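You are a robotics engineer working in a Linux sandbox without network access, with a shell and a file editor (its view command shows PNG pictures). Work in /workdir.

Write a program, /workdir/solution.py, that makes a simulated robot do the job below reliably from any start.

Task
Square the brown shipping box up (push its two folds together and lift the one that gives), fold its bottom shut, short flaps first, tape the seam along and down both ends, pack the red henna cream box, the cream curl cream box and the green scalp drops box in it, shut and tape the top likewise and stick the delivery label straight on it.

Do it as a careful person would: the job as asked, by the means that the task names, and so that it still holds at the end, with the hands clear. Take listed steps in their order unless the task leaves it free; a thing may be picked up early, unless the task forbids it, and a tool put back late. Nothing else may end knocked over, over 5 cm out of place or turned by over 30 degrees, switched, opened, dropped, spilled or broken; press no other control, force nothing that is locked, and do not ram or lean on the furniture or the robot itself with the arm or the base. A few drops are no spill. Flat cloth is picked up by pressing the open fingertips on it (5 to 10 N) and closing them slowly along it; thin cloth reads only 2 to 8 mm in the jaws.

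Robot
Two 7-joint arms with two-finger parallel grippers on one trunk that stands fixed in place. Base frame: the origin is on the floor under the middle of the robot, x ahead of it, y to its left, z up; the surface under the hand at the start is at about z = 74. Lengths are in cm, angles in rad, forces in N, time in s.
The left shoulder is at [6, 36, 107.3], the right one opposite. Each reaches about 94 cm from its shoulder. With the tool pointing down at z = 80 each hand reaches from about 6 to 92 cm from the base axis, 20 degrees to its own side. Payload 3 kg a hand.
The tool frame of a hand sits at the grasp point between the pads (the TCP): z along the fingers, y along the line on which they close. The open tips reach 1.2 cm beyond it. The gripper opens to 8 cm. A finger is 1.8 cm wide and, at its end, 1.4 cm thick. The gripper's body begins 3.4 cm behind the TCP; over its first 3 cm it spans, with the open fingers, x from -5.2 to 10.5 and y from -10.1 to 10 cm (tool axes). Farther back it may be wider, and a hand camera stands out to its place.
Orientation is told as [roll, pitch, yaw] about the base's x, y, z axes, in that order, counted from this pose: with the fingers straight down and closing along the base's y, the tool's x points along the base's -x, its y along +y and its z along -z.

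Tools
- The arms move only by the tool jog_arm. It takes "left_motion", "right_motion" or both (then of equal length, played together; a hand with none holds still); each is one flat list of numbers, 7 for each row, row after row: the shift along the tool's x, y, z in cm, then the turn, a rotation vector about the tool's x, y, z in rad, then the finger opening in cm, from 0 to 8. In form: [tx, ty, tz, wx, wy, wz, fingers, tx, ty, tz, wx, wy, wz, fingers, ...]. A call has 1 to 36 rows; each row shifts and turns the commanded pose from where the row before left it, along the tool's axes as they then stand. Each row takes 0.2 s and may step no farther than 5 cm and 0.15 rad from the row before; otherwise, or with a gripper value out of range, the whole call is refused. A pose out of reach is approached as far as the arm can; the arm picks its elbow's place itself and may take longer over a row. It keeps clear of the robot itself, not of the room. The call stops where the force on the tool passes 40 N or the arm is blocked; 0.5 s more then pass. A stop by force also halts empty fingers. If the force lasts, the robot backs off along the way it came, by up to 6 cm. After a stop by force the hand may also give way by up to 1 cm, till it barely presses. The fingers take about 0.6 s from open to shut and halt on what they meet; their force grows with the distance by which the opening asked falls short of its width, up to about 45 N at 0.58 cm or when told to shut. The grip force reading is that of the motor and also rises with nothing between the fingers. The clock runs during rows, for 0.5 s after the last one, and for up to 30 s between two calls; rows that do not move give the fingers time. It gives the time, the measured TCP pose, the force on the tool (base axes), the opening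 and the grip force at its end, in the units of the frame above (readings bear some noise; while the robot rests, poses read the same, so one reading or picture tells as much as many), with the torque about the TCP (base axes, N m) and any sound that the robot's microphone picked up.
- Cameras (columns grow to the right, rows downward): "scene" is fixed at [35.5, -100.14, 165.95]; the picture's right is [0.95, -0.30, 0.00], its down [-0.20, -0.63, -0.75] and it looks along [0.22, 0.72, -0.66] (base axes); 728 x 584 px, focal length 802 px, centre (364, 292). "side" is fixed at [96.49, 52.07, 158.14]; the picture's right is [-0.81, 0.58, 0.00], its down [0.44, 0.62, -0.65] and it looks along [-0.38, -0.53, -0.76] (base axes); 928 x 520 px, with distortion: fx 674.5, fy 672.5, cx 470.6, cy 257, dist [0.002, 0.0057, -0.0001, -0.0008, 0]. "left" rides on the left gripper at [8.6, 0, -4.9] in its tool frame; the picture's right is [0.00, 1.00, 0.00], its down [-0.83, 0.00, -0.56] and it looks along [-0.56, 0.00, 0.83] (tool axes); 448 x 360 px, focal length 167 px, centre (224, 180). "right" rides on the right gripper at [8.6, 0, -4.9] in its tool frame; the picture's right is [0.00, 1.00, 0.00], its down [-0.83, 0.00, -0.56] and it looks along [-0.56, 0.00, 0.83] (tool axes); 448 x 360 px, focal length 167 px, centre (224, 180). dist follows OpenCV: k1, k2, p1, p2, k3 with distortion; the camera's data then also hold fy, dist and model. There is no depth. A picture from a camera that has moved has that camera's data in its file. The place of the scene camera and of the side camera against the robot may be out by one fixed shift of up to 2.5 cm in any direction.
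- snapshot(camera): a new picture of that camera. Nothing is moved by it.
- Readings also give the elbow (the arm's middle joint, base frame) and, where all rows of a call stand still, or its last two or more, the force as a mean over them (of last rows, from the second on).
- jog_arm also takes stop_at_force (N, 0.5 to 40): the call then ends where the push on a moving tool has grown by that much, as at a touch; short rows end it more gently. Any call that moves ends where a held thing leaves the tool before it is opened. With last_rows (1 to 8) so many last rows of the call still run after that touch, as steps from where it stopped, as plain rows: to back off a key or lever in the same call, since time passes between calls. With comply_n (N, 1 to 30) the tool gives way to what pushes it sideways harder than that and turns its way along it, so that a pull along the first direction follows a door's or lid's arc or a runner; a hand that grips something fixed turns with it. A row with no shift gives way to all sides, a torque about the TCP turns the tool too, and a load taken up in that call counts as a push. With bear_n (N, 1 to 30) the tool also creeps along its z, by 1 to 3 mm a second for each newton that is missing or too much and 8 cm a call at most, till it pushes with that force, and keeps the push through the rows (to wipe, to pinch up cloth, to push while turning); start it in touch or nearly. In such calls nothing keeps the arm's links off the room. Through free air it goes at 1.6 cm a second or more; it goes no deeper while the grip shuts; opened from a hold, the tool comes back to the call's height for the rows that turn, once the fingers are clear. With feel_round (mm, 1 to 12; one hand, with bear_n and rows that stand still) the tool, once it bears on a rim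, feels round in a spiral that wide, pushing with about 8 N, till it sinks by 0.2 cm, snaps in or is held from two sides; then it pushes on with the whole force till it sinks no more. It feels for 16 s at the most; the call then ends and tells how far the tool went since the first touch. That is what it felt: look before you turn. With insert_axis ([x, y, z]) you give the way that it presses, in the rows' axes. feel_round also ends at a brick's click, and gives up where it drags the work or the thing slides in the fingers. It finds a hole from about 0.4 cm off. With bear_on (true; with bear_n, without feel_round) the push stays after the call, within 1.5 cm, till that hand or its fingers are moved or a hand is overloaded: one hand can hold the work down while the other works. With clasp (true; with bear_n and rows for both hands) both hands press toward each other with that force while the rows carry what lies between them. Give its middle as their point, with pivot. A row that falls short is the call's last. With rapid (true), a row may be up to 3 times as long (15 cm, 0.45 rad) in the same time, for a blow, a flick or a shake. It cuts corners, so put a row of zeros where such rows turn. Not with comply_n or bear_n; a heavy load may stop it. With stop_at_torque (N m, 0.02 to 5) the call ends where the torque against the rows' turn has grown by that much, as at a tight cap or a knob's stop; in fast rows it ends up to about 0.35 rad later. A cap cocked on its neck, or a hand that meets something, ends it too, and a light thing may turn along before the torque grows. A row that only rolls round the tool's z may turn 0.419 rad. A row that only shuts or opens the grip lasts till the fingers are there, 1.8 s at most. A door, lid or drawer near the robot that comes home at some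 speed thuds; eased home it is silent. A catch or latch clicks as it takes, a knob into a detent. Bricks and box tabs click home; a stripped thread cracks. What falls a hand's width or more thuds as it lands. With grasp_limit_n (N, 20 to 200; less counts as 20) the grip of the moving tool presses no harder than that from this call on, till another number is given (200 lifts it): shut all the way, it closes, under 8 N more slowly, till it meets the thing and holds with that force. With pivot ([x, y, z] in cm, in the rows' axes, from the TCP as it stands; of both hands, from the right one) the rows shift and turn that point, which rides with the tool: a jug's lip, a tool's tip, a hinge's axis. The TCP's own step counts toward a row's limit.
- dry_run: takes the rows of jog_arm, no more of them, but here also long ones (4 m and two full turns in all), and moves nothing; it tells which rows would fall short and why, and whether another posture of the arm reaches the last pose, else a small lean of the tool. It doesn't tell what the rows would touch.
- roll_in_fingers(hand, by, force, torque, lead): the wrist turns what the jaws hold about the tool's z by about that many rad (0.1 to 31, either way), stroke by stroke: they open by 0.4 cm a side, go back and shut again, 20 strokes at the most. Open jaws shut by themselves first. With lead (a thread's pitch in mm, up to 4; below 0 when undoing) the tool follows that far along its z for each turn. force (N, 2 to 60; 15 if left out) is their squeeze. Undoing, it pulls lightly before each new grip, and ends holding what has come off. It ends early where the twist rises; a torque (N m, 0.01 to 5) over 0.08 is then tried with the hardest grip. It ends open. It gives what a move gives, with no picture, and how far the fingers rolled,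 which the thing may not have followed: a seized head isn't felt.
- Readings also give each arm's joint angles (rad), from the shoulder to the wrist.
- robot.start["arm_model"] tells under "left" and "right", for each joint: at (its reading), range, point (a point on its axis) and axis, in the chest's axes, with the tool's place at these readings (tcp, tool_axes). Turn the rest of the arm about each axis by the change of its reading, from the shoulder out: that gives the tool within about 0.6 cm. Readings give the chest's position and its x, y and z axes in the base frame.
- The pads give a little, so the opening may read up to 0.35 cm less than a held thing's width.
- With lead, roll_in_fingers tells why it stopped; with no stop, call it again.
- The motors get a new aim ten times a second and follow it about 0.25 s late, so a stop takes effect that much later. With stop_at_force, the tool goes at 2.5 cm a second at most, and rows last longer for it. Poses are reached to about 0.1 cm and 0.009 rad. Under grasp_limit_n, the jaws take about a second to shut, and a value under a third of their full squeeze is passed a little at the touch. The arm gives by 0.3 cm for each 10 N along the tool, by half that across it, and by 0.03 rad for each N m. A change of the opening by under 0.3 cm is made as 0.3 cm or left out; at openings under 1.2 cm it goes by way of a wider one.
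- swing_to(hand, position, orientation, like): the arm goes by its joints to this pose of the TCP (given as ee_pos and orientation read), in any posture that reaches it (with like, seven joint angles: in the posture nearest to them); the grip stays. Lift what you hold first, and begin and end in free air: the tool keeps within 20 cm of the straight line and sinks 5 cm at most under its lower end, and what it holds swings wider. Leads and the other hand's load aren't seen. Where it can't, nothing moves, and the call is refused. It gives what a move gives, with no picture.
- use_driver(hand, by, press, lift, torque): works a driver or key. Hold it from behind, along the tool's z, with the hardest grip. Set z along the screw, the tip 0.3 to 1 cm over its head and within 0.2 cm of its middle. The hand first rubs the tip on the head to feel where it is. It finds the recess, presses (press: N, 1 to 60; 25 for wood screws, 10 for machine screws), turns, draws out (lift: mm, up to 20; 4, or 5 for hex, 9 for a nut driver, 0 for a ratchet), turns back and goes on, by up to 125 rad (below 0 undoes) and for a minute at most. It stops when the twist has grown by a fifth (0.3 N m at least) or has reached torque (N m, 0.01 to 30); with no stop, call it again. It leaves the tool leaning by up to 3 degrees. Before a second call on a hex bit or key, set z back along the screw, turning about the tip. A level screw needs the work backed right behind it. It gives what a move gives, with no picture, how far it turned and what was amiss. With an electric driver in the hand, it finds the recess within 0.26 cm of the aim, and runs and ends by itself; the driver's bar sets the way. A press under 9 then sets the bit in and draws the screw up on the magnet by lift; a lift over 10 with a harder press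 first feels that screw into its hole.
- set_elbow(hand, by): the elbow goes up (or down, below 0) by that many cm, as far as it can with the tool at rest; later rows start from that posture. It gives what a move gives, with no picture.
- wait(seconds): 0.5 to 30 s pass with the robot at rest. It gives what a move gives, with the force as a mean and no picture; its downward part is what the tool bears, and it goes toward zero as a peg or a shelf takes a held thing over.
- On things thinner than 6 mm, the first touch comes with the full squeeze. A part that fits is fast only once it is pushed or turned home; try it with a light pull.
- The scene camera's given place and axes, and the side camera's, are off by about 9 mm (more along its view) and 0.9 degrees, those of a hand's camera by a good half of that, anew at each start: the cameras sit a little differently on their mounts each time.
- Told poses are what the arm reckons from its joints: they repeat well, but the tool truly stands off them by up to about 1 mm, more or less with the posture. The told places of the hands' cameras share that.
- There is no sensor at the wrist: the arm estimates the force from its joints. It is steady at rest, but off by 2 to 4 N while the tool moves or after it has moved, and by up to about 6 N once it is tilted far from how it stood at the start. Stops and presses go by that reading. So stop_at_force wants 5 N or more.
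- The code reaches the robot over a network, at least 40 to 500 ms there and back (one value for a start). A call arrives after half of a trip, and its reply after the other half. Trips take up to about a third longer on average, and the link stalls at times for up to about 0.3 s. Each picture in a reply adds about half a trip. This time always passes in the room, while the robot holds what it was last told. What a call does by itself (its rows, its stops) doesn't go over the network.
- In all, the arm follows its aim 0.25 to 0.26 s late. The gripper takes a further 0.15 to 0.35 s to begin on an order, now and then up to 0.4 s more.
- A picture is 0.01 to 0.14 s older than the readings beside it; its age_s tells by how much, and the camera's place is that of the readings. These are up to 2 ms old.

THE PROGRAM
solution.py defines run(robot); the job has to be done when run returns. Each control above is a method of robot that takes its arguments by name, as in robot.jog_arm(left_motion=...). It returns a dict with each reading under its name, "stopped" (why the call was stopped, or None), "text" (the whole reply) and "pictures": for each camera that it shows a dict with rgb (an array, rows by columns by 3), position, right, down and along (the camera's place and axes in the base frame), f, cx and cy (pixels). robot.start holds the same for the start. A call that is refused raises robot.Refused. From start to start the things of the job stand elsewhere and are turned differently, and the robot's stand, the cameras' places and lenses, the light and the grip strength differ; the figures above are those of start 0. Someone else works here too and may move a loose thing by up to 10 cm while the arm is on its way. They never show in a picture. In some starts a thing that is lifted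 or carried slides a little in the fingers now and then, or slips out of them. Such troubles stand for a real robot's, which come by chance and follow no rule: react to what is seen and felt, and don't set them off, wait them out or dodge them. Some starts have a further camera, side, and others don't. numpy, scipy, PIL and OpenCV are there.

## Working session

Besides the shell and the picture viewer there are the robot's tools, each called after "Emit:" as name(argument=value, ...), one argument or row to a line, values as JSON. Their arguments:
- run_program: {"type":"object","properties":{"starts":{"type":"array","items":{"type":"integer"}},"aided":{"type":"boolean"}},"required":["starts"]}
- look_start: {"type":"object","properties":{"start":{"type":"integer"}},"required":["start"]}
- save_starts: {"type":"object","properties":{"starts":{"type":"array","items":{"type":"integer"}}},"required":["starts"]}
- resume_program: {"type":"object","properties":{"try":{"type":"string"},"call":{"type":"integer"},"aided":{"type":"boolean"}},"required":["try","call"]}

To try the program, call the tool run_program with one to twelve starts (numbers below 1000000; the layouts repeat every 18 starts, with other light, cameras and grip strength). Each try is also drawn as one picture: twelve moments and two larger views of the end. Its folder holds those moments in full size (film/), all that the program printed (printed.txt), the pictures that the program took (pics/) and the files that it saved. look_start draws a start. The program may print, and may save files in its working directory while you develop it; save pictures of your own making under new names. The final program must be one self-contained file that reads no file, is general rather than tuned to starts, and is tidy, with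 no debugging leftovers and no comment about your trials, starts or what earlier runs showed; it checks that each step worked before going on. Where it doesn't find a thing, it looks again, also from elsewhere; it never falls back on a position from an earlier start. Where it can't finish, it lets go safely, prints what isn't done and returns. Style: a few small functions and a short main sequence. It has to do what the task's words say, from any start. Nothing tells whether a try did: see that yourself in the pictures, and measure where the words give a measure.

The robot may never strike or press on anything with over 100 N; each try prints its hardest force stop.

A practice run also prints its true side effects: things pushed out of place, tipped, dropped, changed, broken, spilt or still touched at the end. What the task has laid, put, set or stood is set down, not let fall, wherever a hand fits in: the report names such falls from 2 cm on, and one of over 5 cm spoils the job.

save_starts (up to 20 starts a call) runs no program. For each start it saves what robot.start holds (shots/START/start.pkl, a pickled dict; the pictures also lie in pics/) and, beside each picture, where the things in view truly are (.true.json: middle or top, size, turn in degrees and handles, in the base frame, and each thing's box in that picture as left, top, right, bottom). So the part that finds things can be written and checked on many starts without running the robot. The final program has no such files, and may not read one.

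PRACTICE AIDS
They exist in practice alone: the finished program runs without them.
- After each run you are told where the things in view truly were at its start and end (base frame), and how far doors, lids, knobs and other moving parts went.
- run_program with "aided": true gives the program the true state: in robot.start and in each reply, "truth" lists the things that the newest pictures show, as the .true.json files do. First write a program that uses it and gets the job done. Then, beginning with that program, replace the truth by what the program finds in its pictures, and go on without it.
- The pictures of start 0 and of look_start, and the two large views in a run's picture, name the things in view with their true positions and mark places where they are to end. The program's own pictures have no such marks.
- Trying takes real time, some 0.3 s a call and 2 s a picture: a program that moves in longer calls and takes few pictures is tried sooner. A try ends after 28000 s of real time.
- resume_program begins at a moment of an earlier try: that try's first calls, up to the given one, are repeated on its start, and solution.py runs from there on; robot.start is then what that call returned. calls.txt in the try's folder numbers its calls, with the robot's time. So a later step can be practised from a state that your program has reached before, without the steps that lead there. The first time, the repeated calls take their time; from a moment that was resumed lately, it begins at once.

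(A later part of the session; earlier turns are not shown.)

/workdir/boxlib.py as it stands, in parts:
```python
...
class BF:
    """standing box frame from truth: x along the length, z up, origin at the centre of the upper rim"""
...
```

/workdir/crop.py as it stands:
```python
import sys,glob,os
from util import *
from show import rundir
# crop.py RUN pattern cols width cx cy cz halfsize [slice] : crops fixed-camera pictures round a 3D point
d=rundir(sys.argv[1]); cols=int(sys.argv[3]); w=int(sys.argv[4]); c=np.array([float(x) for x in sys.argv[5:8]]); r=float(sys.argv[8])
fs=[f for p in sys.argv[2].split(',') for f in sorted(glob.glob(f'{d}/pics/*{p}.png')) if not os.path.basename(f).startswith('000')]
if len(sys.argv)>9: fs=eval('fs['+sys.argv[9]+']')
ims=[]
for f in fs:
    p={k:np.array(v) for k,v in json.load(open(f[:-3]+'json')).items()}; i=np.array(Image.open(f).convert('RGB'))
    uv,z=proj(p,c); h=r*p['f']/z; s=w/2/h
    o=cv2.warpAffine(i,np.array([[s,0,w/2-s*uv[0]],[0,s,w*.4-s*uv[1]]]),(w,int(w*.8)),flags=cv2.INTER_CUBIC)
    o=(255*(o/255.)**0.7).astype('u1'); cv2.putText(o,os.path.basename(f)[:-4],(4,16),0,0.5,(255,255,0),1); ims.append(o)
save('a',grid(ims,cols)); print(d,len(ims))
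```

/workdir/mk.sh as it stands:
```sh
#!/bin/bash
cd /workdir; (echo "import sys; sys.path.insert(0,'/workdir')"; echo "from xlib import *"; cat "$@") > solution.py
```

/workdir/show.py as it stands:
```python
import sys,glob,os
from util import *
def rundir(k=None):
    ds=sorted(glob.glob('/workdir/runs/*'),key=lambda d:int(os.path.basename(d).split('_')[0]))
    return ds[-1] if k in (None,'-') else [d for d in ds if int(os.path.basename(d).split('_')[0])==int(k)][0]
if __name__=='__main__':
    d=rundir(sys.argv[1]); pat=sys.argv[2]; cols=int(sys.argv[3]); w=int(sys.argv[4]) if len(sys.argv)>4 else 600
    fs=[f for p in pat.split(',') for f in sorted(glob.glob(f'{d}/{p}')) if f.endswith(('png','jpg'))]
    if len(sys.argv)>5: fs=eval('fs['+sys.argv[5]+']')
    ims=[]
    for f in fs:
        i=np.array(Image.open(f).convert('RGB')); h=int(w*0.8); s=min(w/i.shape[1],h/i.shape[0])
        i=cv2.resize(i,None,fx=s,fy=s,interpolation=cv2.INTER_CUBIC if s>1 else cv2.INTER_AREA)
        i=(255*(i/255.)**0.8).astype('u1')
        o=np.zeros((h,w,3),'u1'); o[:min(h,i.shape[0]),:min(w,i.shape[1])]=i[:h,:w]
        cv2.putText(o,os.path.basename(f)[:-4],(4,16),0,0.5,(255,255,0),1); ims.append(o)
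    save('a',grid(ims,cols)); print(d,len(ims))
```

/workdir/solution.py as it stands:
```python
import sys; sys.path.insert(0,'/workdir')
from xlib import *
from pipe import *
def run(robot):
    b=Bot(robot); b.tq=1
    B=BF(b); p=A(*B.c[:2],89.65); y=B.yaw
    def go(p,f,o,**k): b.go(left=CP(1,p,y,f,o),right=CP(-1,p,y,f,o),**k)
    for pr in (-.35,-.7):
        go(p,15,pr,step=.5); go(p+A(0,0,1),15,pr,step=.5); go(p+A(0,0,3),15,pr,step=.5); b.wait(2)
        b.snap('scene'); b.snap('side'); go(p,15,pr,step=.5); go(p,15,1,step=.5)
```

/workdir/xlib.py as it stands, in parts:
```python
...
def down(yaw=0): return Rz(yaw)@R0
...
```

Emit:
resume_program(
  try="030_start5",
  call=48,
  aided=true,
)

```text
start 5: the program ran to its end; ended at 125 s after 16 calls; force stops 0; side effects: none; picture: runs/031_start5/film.png
truly, at the start (base frame, cm): brown shipping box middle [61.1, -17.3, 74.2], turned -90.0 degrees; red henna cream box middle [50.0, 9.5, 75.8], turned 6.0 degrees; brown shipping box inside top [56.6, -17.3, 82.8], turned -90.0 degrees; cream curl cream box middle [69.6, 15.2, 75.9], turned 118.0 degrees; green scalp drops box middle [64.3, 30.7, 75.8], turned 115.0 degrees; delivery label middle [85.9, 1.9, 81.5], turned -88.0 degrees; brown shipping box left bottom flap middle [52.0, -13.9, 74.9], turned to 0.0 degrees (shut 90.0, open 0.0); brown shipping box front bottom flap middle [51.7, -17.4, 74.2], turned to 0.0 degrees (shut 90.0, open 0.0); brown shipping box left wall middle [61.0, -13.8, 74.9], turned to 2.0 degrees (shut 90.0, open 0.0); brown shipping box back bottom flap middle [51.8, -34.4, 75.2], turned to 0.0 degrees (shut 90.0, open 0.0); brown shipping box left top flap middle [70.0, -13.7, 74.9], turned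 to 0.0 degrees (shut 90.0, open 0.0); brown shipping box back wall middle [61.2, -34.3, 75.2], turned to 178.0 degrees (shut 90.0, open 0.0); brown shipping box front top flap middle [70.5, -17.2, 74.2], turned to 0.0 degrees (shut 90.0, open 0.0); brown shipping box right bottom flap middle [52.2, -37.9, 74.5], turned to -0.0 degrees (shut 90.0, open 0.0); brown shipping box right wall middle [61.2, -37.8, 74.5], turned to 2.0 degrees (shut 90.0, open 0.0); brown shipping box back top flap middle [70.6, -34.2, 75.2], turned to 0.0 degrees (shut 90.0, open 0.0)
truly, at the end (base frame, cm): brown shipping box middle [50.2, -19.8, 87.6], turned -25.0 degrees; red henna cream box middle [41.7, 13.4, 75.8], turned -53.0 degrees; brown shipping box inside top [53.9, -12.0, 92.1], turned -25.0 degrees; cream curl cream box middle [69.6, 15.2, 75.9], turned 118.0 degrees; delivery label middle [85.9, 1.9, 81.5], turned -88.0 degrees; brown shipping box back wall middle [58.1, -4.4, 87.6], turned to 92.3 degrees (shut 90.0, open 0.0); brown shipping box back bottom flap middle [58.3, -4.0, 97.0], turned to -6.1 degrees (shut 90.0, open 0.0); brown shipping box front bottom flap middle [50.2, -19.9, 97.0], turned to -1.0 degrees (shut 90.0, open 0.0); brown shipping box front top flap middle [50.2, -19.8, 78.3], turned to 0.9 degrees (shut 90.0, open 0.0); brown shipping box right bottom flap middle [61.4, -15.3, 92.1], turned to 93.2 degrees (shut 90.0, open 0.0); brown shipping box left bottom flap middle [46.6, -8.7, 94.2], turned to 63.8 degrees (shut 90.0, open 0.0); brown shipping box right wall middle [65.2, -17.2, 87.6], turned to 87.7 degrees (shut 90.0, open 0.0); brown shipping box left wall middle [43.1, -6.9, 87.6], turned to 87.7 degrees (shut 90.0, open 0.0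); brown shipping box right top flap middle [65.2, -17.3, 78.7], turned to -0.0 degrees (shut 90.0, open 0.0); brown shipping box left top flap middle [43.1, -6.9, 78.7], turned to -0.0 degrees (shut 90.0, open 0.0); label feeder middle [88.5, 2.0, 77.7], turned -88.0 degrees
truly, parts that move: brown shipping box left bottom flap turns from 90 (shut) to 0 (open) degrees: 0 at the start, 0 to 115.5 on the way, 63.8 at the end; brown shipping box front bottom flap turns from 90 (shut) to 0 (open) degrees: 0 at the start, -5.4 to 0 on the way, -1 at the end; brown shipping box left wall turns from 90 (shut) to 0 (open) degrees: 2 at the start, 2 to 90.2 on the way, 87.7 at the end; brown shipping box back bottom flap turns from 90 (shut) to 0 (open) degrees: 0 at the start, -8.4 to 0 on the way, -6.1 at the end; brown shipping box left top flap turns from 90 (shut) to 0 (open) degrees: 0 at the start, 0 to 0 on the way, -0 at the end; brown shipping box back wall turns from 90 (shut) to 0 (open) degrees: 178 at the start, 89.8 to 178 on the way, 92.3 at the end; brown shipping box front top flap turns from 90 (shut) to 0 (open) degrees: 0 at the start, 0 to 1.5 on the way, 0.9 at the end; brown shipping box right bottom flap turns from 90 (shut) to 0 (open) degrees: -0 at the start, -0 to 147.2 on the way, 93.2 at the end
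resumed state at call 48
#49  |l 58.8,-2.8,89.8 e 0.3,0.3,0 a0 F 2,4,3 g5.0 T 0.26,-0.19,-0.12 |r 50.0,-21.4,89.8 e 0,-0.2,0 a0 F -5,-7,-1 g5.0 T 0.08,-0.21,02  || W=87.7 bb=-7 lb=64 rb=93 B 50.3,-19.8,87.6 y-25 t90
#50  |l 58.8,-2.8,90.8 e 0.3,0.3,0 a0 F 2,6,1 g5.0 T 04,-0.08,03 |r 50.0,-21.4,90.7 e -0.1,-0.2,-0.1 a0 F -5,-7,-2 g5.0 T 0.51,-0.20,-0.17  || W=87.7 bb=-7 lb=64 rb=93 B 50.3,-19.8,87.6 y-25 t90
#51  |l 58.7,-2.8,92.8 e 0.2,0.3,-0.1 a0 F 2,6,1 g5.0 T 0.05,-0.12,-0.21 |r 49.9,-21.4,92.7 e -0.1,-0.2,-0.1 a0 F -4,-5,-1 g5.0 T 0.23,00,-0.17  || W=87.7 bb=-6 lb=64 rb=93 B 50.6,-20.0,88.0 y-25 t90
#52 wait  || W=87.7 bb=-6 lb=64 rb=93 B 50.6,-20.0,88.0 y-25 t90
#55  |l 58.8,-2.8,89.9 e 0.3,0.3,0.1 a0 F 2,3,2 g5.0 T 0.42,-0.05,00 |r 50.0,-21.4,89.8 e -0.1,-0.2,0 a0 F -4,-7,2 g5.0 T 0.25,01,0.19  || W=87.7 bb=-6 lb=64 rb=93 B 50.3,-19.7,87.6 y-25 t90
#56  |l 59.1,-1.9,89.8 e 0,-0.1,0 a0 F -2,-2,1 g5.0 T 0.10,-0.27,-0.09 |r 49.4,-22.5,89.8 e -0.1,-0.1,0 a0 F -1,2,0 g5.0 T 0.40,01,-0.13  || W=87.7 bb=-6 lb=64 rb=93 B 50.2,-19.8,87.6 y-25 t90
#57  |l 58.9,-2.8,89.8 e 0.5,0.6,0 a0 F 4,11,3 g5.0 T 0.22,-0.06,-0.09 |r 50.1,-21.4,89.7 e -0.1,-0.6,-0.1 a0 F -7,-10,1 g5.0 T 00,-0.15,01  || W=87.7 bb=-6 lb=64 rb=93 B 50.3,-19.7,87.6 y-25 t90
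#58  |l 58.9,-2.8,90.8 e 0.5,0.6,0 a0 F 5,10,2 g5.0 T 0.07,-0.10,-0.29 |r 50.1,-21.4,90.7 e -0.2,-0.5,-0.1 a0 F -5,-11,-2 g5.0 T 0.54,-0.08,-0.19  || W=87.7 bb=-6 lb=64 rb=93 B 50.3,-19.7,87.6 y-25 t90
#59  |l 58.8,-2.8,92.8 e 0.5,0.6,0 a0 F 5,9,1 g5.0 T 0.22,04,-0.30 |r 50.0,-21.4,92.7 e -0.2,-0.5,-0.1 a0 F -7,-10,-1 g5.0 T 0.24,-0.23,-0.14  || W=87.7 bb=-6 lb=64 rb=93 B 50.8,-19.9,88.1 y-25 t90
#60 wait  || W=87.7 bb=-6 lb=64 rb=93 B 50.8,-20.0,88.1 y-25 t90
#63  |l 58.9,-2.8,89.9 e 0.5,0.6,0.1 a0 F 3,10,3 g5.0 T 0.24,-0.26,0.08 |r 50.1,-21.4,89.7 e -0.2,-0.5,-0.1 a0 F -6,-10,1 g5.0 T 02,04,0.17  || W=87.7 bb=-6 lb=64 rb=93 B 50.3,-19.7,87.6 y-25 t90
#64  |l 59.2,-1.9,89.8 e 0.1,-0.1,0 a0 F -1,-2,1 g5.0 T 0.15,-0.14,01 |r 49.4,-22.4,89.8 e -0.1,0,0 a0 F -2,2,-0 g5.0 T 0.30,02,-0.25  || W=87.7 bb=-6 lb=64 rb=93 B 50.2,-19.8,87.6 y-25 t90
```

```bash
cd /workdir; python3 crop.py 31 side,scene 2 700 54 -12 88 26
```

```text
/workdir/runs/031_start5 4
```

View /workdir/v/a.png

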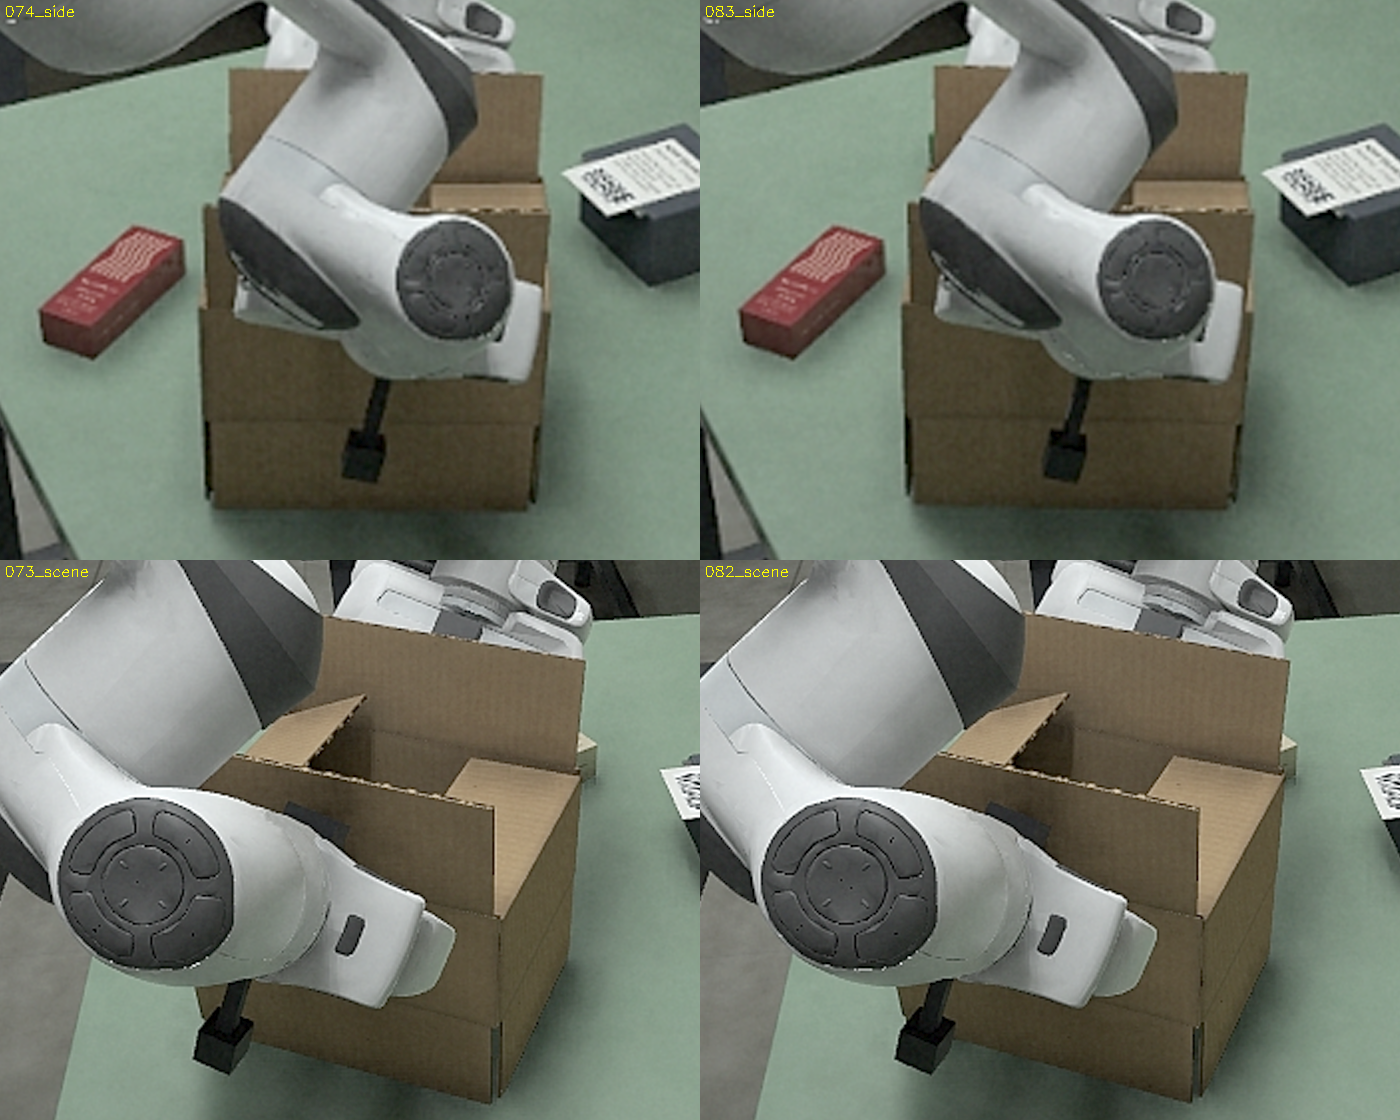

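```bash
cd /workdir; cat > e1.py <<'E'
from pipe import *
def run(robot):
    b=Bot(robot)
    B=BF(b); p=A(*B.c[:2],87.6); y=B.yaw
    def P(sg,p,out,lean,roll,g):
        R=Rz(y)@Rx(-sg*lean)@down(-90*sg)@Rz(roll); n=Rz(y)@A(0,-sg,0)
        ext=max(n@R@A(i*.9,j*(g/2+1.4),1.2) for i in (1,-1) for j in (1,-1))
        return (p-n*(8.85+out+ext),R,g)
    def go(p,o,*a,**k): b.go(left=P(1,p,o,*a),right=P(-1,p,o,*a),**k)
    for a in ((60,0,5),(75,0,5),(88,0,5),(70,60,0)):
        print(a); b.verbose=False
        go(p+A(0,0,1),3,*a); go(p,2,*a); b.verbose=True
        go(p,-.4,*a,step=.5); go(p+A(0,0,2),-.4,*a,step=.5); b.verbose=False
        go(p,-.4,*a,step=.5); go(p,3,*a,step=1)
E
./mk.sh e1.py
```

```text
(no output)
```

Emit:
resume_program(
  try="030_start5",
  call=48,
  aided=true,
)

```text
start 5: the program ran to its end; ended at 140 s after 24 calls; force stops 0; side effects: none; picture: runs/032_start5/film.png
truly, at the start (base frame, cm): brown shipping box middle [61.1, -17.3, 74.2], turned -90.0 degrees; red henna cream box middle [50.0, 9.5, 75.8], turned 6.0 degrees; brown shipping box inside top [56.6, -17.3, 82.8], turned -90.0 degrees; cream curl cream box middle [69.6, 15.2, 75.9], turned 118.0 degrees; green scalp drops box middle [64.3, 30.7, 75.8], turned 115.0 degrees; delivery label middle [85.9, 1.9, 81.5], turned -88.0 degrees; brown shipping box left bottom flap middle [52.0, -13.9, 74.9], turned to 0.0 degrees (shut 90.0, open 0.0); brown shipping box front bottom flap middle [51.7, -17.4, 74.2], turned to 0.0 degrees (shut 90.0, open 0.0); brown shipping box left wall middle [61.0, -13.8, 74.9], turned to 2.0 degrees (shut 90.0, open 0.0); brown shipping box back bottom flap middle [51.8, -34.4, 75.2], turned to 0.0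 degrees (shut 90.0, open 0.0); brown shipping box left top flap middle [70.0, -13.7, 74.9], turned to 0.0 degrees (shut 90.0, open 0.0); brown shipping box back wall middle [61.2, -34.3, 75.2], turned to 178.0 degrees (shut 90.0, open 0.0); brown shipping box front top flap middle [70.5, -17.2, 74.2], turned to 0.0 degrees (shut 90.0, open 0.0); brown shipping box right bottom flap middle [52.2, -37.9, 74.5], turned to -0.0 degrees (shut 90.0, open 0.0); brown shipping box right wall middle [61.2, -37.8, 74.5], turned to 2.0 degrees (shut 90.0, open 0.0); brown shipping box back top flap middle [70.6, -34.2, 75.2], turned to 0.0 degrees (shut 90.0, open 0.0)
truly, at the end (base frame, cm): brown shipping box middle [50.3, -19.9, 87.6], turned -25.0 degrees; red henna cream box middle [41.7, 13.4, 75.8], turned -53.0 degrees; brown shipping box inside top [54.0, -12.0, 92.1], turned -25.0 degrees; cream curl cream box middle [69.6, 15.2, 75.9], turned 118.0 degrees; delivery label middle [85.9, 1.9, 81.5], turned -88.0 degrees; brown shipping box back wall middle [58.3, -4.4, 87.6], turned to 92.3 degrees (shut 90.0, open 0.0); brown shipping box back bottom flap middle [58.5, -4.0, 97.0], turned to -6.6 degrees (shut 90.0, open 0.0); brown shipping box back top flap middle [58.3, -4.5, 78.3], turned to 0.7 degrees (shut 90.0, open 0.0); brown shipping box front top flap middle [50.4, -19.8, 78.3], turned to 0.5 degrees (shut 90.0, open 0.0); brown shipping box front bottom flap middle [50.3, -20.0, 97.0], turned to -1.4 degrees (shut 90.0, open 0.0); brown shipping box right bottom flap middle [61.5, -15.4, 92.1], turned to 92.9 degrees (shut 90.0, open 0.0); brown shipping box left bottom flap middle [46.7, -8.8, 94.2], turned to 63.9 degrees (shut 90.0, open 0.0);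 brown shipping box left wall middle [43.3, -7.0, 87.6], turned to 87.7 degrees (shut 90.0, open 0.0); brown shipping box right wall middle [65.3, -17.3, 87.6], turned to 87.7 degrees (shut 90.0, open 0.0); brown shipping box left top flap middle [43.3, -7.0, 78.7], turned to -0.0 degrees (shut 90.0, open 0.0); brown shipping box right top flap middle [65.3, -17.3, 78.7], turned to -0.0 degrees (shut 90.0, open 0.0)
truly, parts that move: brown shipping box left bottom flap turns from 90 (shut) to 0 (open) degrees: 0 at the start, 0 to 63.9 on the way, 63.9 at the end; brown shipping box front bottom flap turns from 90 (shut) to 0 (open) degrees: 0 at the start, -1.4 to 0 on the way, -1.4 at the end; brown shipping box left wall turns from 90 (shut) to 0 (open) degrees: 2 at the start, 2 to 87.7 on the way, 87.7 at the end; brown shipping box back bottom flap turns from 90 (shut) to 0 (open) degrees: 0 at the start, -6.6 to 0 on the way, -6.6 at the end; brown shipping box left top flap turns from 90 (shut) to 0 (open) degrees: 0 at the start, 0 to 0 on the way, -0 at the end; brown shipping box back wall turns from 90 (shut) to 0 (open) degrees: 178 at the start, 92.3 to 178 on the way, 92.3 at the end; brown shipping box front top flap turns from 90 (shut) to 0 (open) degrees: 0 at the start, 0 to 0.9 on the way, 0.5 at the end; brown shipping box right bottom flap turns from 90 (shut) to 0 (open) degrees: -0 at the start, -0 to 93.3 on the way, 92.9 at the end
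resumed state at call 48
(60, 0, 5)
#51  |l 58.8,-2.8,87.6 e 0.3,0.3,0 a0 F 1,4,3 g5.0 |r 49.9,-21.4,87.4 e -0.2,-0.3,-0.2 a0 F -3,-6,2 g5.0  || W=87.7 bb=-7 lb=64 rb=93 B 50.3,-19.8,87.6 y-25 t90
#52  |l 58.7,-2.8,89.5 e 0.2,0.3,-0.1 a0 F 0,5,2 g5.0 |r 49.8,-21.4,89.4 e -0.2,-0.3,-0.2 a0 F -3,-4,0 g5.0  || W=87.7 bb=-7 lb=64 rb=93 B 50.3,-19.8,87.6 y-25 t90
(75, 0, 5)
#57  |l 58.7,-2.9,87.5 e 0.3,0.3,-0.1 a0 F 1,4,2 g5.0 |r 50.0,-21.4,87.5 e -0.1,-0.3,-0.1 a0 F -3,-4,2 g5.0  || W=87.7 bb=-7 lb=64 rb=93 B 50.4,-19.9,87.6 y-25 t90
#58  |l 58.7,-2.9,89.5 e 0.3,0.3,-0.1 a0 F 0,4,1 g5.0 |r 50.0,-21.3,89.4 e -0.1,-0.3,-0.2 a0 F -4,-4,-1 g5.0  || W=87.7 bb=-7 lb=64 rb=93 B 50.4,-19.8,89.5 y-25 t90
(88, 0, 5)
#63  |l 58.6,-3.0,87.5 e 0.3,0.3,-0.1 a0 F 0,6,3 g5.0 |r 50.0,-21.2,87.5 e -0.1,-0.4,-0.1 a0 F -3,-6,2 g5.0  || W=87.7 bb=-7 lb=64 rb=93 B 50.4,-19.9,87.6 y-25 t90
#64  |l 58.6,-3.0,89.5 e 0.3,0.3,-0.1 a0 F 1,2,2 g5.0 |r 50.0,-21.2,89.4 e -0.1,-0.3,-0.2 a0 F -3,-5,0 g5.0  || W=87.7 bb=-7 lb=64 rb=93 B 50.4,-19.9,89.5 y-25 t90
(70, 60, 0)
#69  |l 58.7,-2.7,87.5 e 0.2,0.2,-0.1 a0 F 1,1,3 g0.0 |r 49.8,-21.5,87.5 e -0.1,-0.2,-0.1 a0 F -4,-3,1 g0.0  || W=87.7 bb=-7 lb=64 rb=93 B 50.4,-19.9,87.6 y-25 t90
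#70  |l 58.7,-2.7,89.5 e 0.2,0.2,-0.1 a0 F -1,4,1 g0.0 |r 49.8,-21.5,89.4 e -0.1,-0.2,-0.2 a0 F -4,-4,-0 g0.0  || W=87.7 bb=-7 lb=64 rb=93 B 50.4,-19.9,89.5 y-25 t90
```

```bash
cd /workdir
cut -c1-200 runs/023_start5/printed.txt | head -30
```

```text
resumed state at call 45
[56.7  -7.55 92.65] -23.0
#46  |l 58.3,-3.8,97.7 e -0.1,-0.1,0 a0 F 0,-2,2 g8.0 |r 55.7,-24.9,97.5 e -0.1,0,0 a0 F -1,1,1 g8.0  || W=88 bb=-6 lb=69 rb=93 B 53.0,-15.4,87.6 y-23 t90
#47  |l 58.4,-3.7,93.7 e 0,-0.1,0.1 a0 F -2,-1,4 g8.0  || W=88 bb=-6 lb=90 rb=90 B 52.9,-15.3,87.6 y-23 t90
#48  |r 56.8,-22.4,97.5 e -0.1,-0.1,0 a0 F -3,1,1 g8.0  || W=88 bb=-6 lb=91 rb=91 B 53.0,-15.3,87.6 y-23 t90
#49  |r 57.9,-20.1,97.2 e -0.1,-0.2,0.2 a1 F -3,-2,4 g8.0  || W=88 bt=5 fb=11 lb=91 rb=91 B 53.6,-14.2,87.6 y-21 t90
#50  |r 58.7,-18.2,96.4 e -0.1,-0.2,0.4 a1 F -3,-2,9 g8.0  || W=88 bt=6 fb=27 ft=-2 lb=90 rb=90 B 53.8,-13.9,87.6 y-21 t90
#51  |r 59.2,-16.9,95.3 e -0.1,-0.1,0.4 a1 F -4,0,11 g8.0  || W=88 bt=6 fb=43 lb=90 rb=90 B 53.7,-14.0,87.6 y-21 t90
#52  |r 59.4,-16.5,94.6 e -0.1,-0.3,1.1 a2 F -8,-5,23 g8.0  || W=88 bb=-2 bt=5 fb=49 lb=91 rb=91 B 53.7,-14.1,87.6 y-21 t90
#54  |l 56.3,8.1,98.8 e 0,-0.1,-0.1 a0 F -1,-2,2 g3.0  || W=88 bb=-4 bt=3 fb=62 ft=2 lb=89 rb=91 B 53.6,-14.5,87.6 y-21 t90
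#55  |r 59.8,-16.6,93.2 e -0.1,0,0.3 a0 F -4,4,8 g8.0  || W=88 bb=-4 fb=79 ft=4 lb=90 rb=89 B 53.7,-15.1,87.7 y-21 t90
#56  |r 59.6,-17.0,92.2 e -0.1,0.1,0.5 a1 F -3,2,11 g8.0  || W=88 bb=-4 fb=90 ft=7 lb=90 rb=90 B 53.6,-15.7,87.6 y-21 t90
#57  |l 55.2,5.6,98.9 e 0,0,-0.1 a0 F -2,1,2 g3.0  || W=88 fb=90 ft=7 lb=90 rb=90 B 53.6,-15.8,87.6 y-20 t90
#58  |l 54.5,3.6,98.7 e 0.1,0.1,0.2 a1 F -0,5,7 g3.0  || W=88 bb=16 fb=90 ft=8 lb=90 rb=90 B 53.5,-15.9,87.6 y-20 t90
#59  |l 53.8,1.7,98.1 e 0.2,0,0.3 a1 F 4,-1,8 g3.0  || W=88 bb=38 fb=90 ft=7 lb=90 rb=90 B 53.6,-15.8,87.6 y-20 t90
#60  |l 53.1,0.1,96.1 e 0.1,-0.2,0.3 a1 F 2,-3,6 g3.0  || W=88 bb=65 fb=90 ft=7 lb=90 rb=90 B 53.6,-15.8,87.6 y-20 t90
#61  |l 52.7,-0.8,94.3 e 0.2,0,0.1 a1 F 3,2,5 g3.0  || W=88 bb=88 fb=90 ft=8 lb=90 rb=90 B 53.6,-15.9,87.6 y-20 t90
#63  |l 50.8,-5.1,94.1 e 0.1,-0.1,0.1 a0 F 1,2,5 g3.0  || W=88 bb=90 fb=90 ft=4 lb=90 rb=90 B 53.9,-16.9,87.6 y-13 t90
#64  |r 59.9,-30.8,106.6 e -0.1,-0.1,0 a0 F 0,0,-2 g8.0  || W=88 bb=89 fb=89 ft=5 lb=90 rb=90 B 53.9,-17.0,87.6 y-13 t90
#65 wait  || W=88 bb=89 fb=89 ft=5 lb=90 rb=90 B 53.9,-17.0,87.6 y-13 t90
#67 wait  || W=88 bb=89 fb=89 ft=5 lb=90 rb=90 B 53.9,-17.0,87.6 y-13 t90
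```

```bash
cd /workdir; ls
```

```text
__pycache__
boxlib.py
crop.py
dry.py
e1.py
ik1.py
kin.py
lay.py
mk.sh
pics
pipe.py
runs
shots
show.py
solution.py
st
start0
t.py
util.py
v
xlib.py
```

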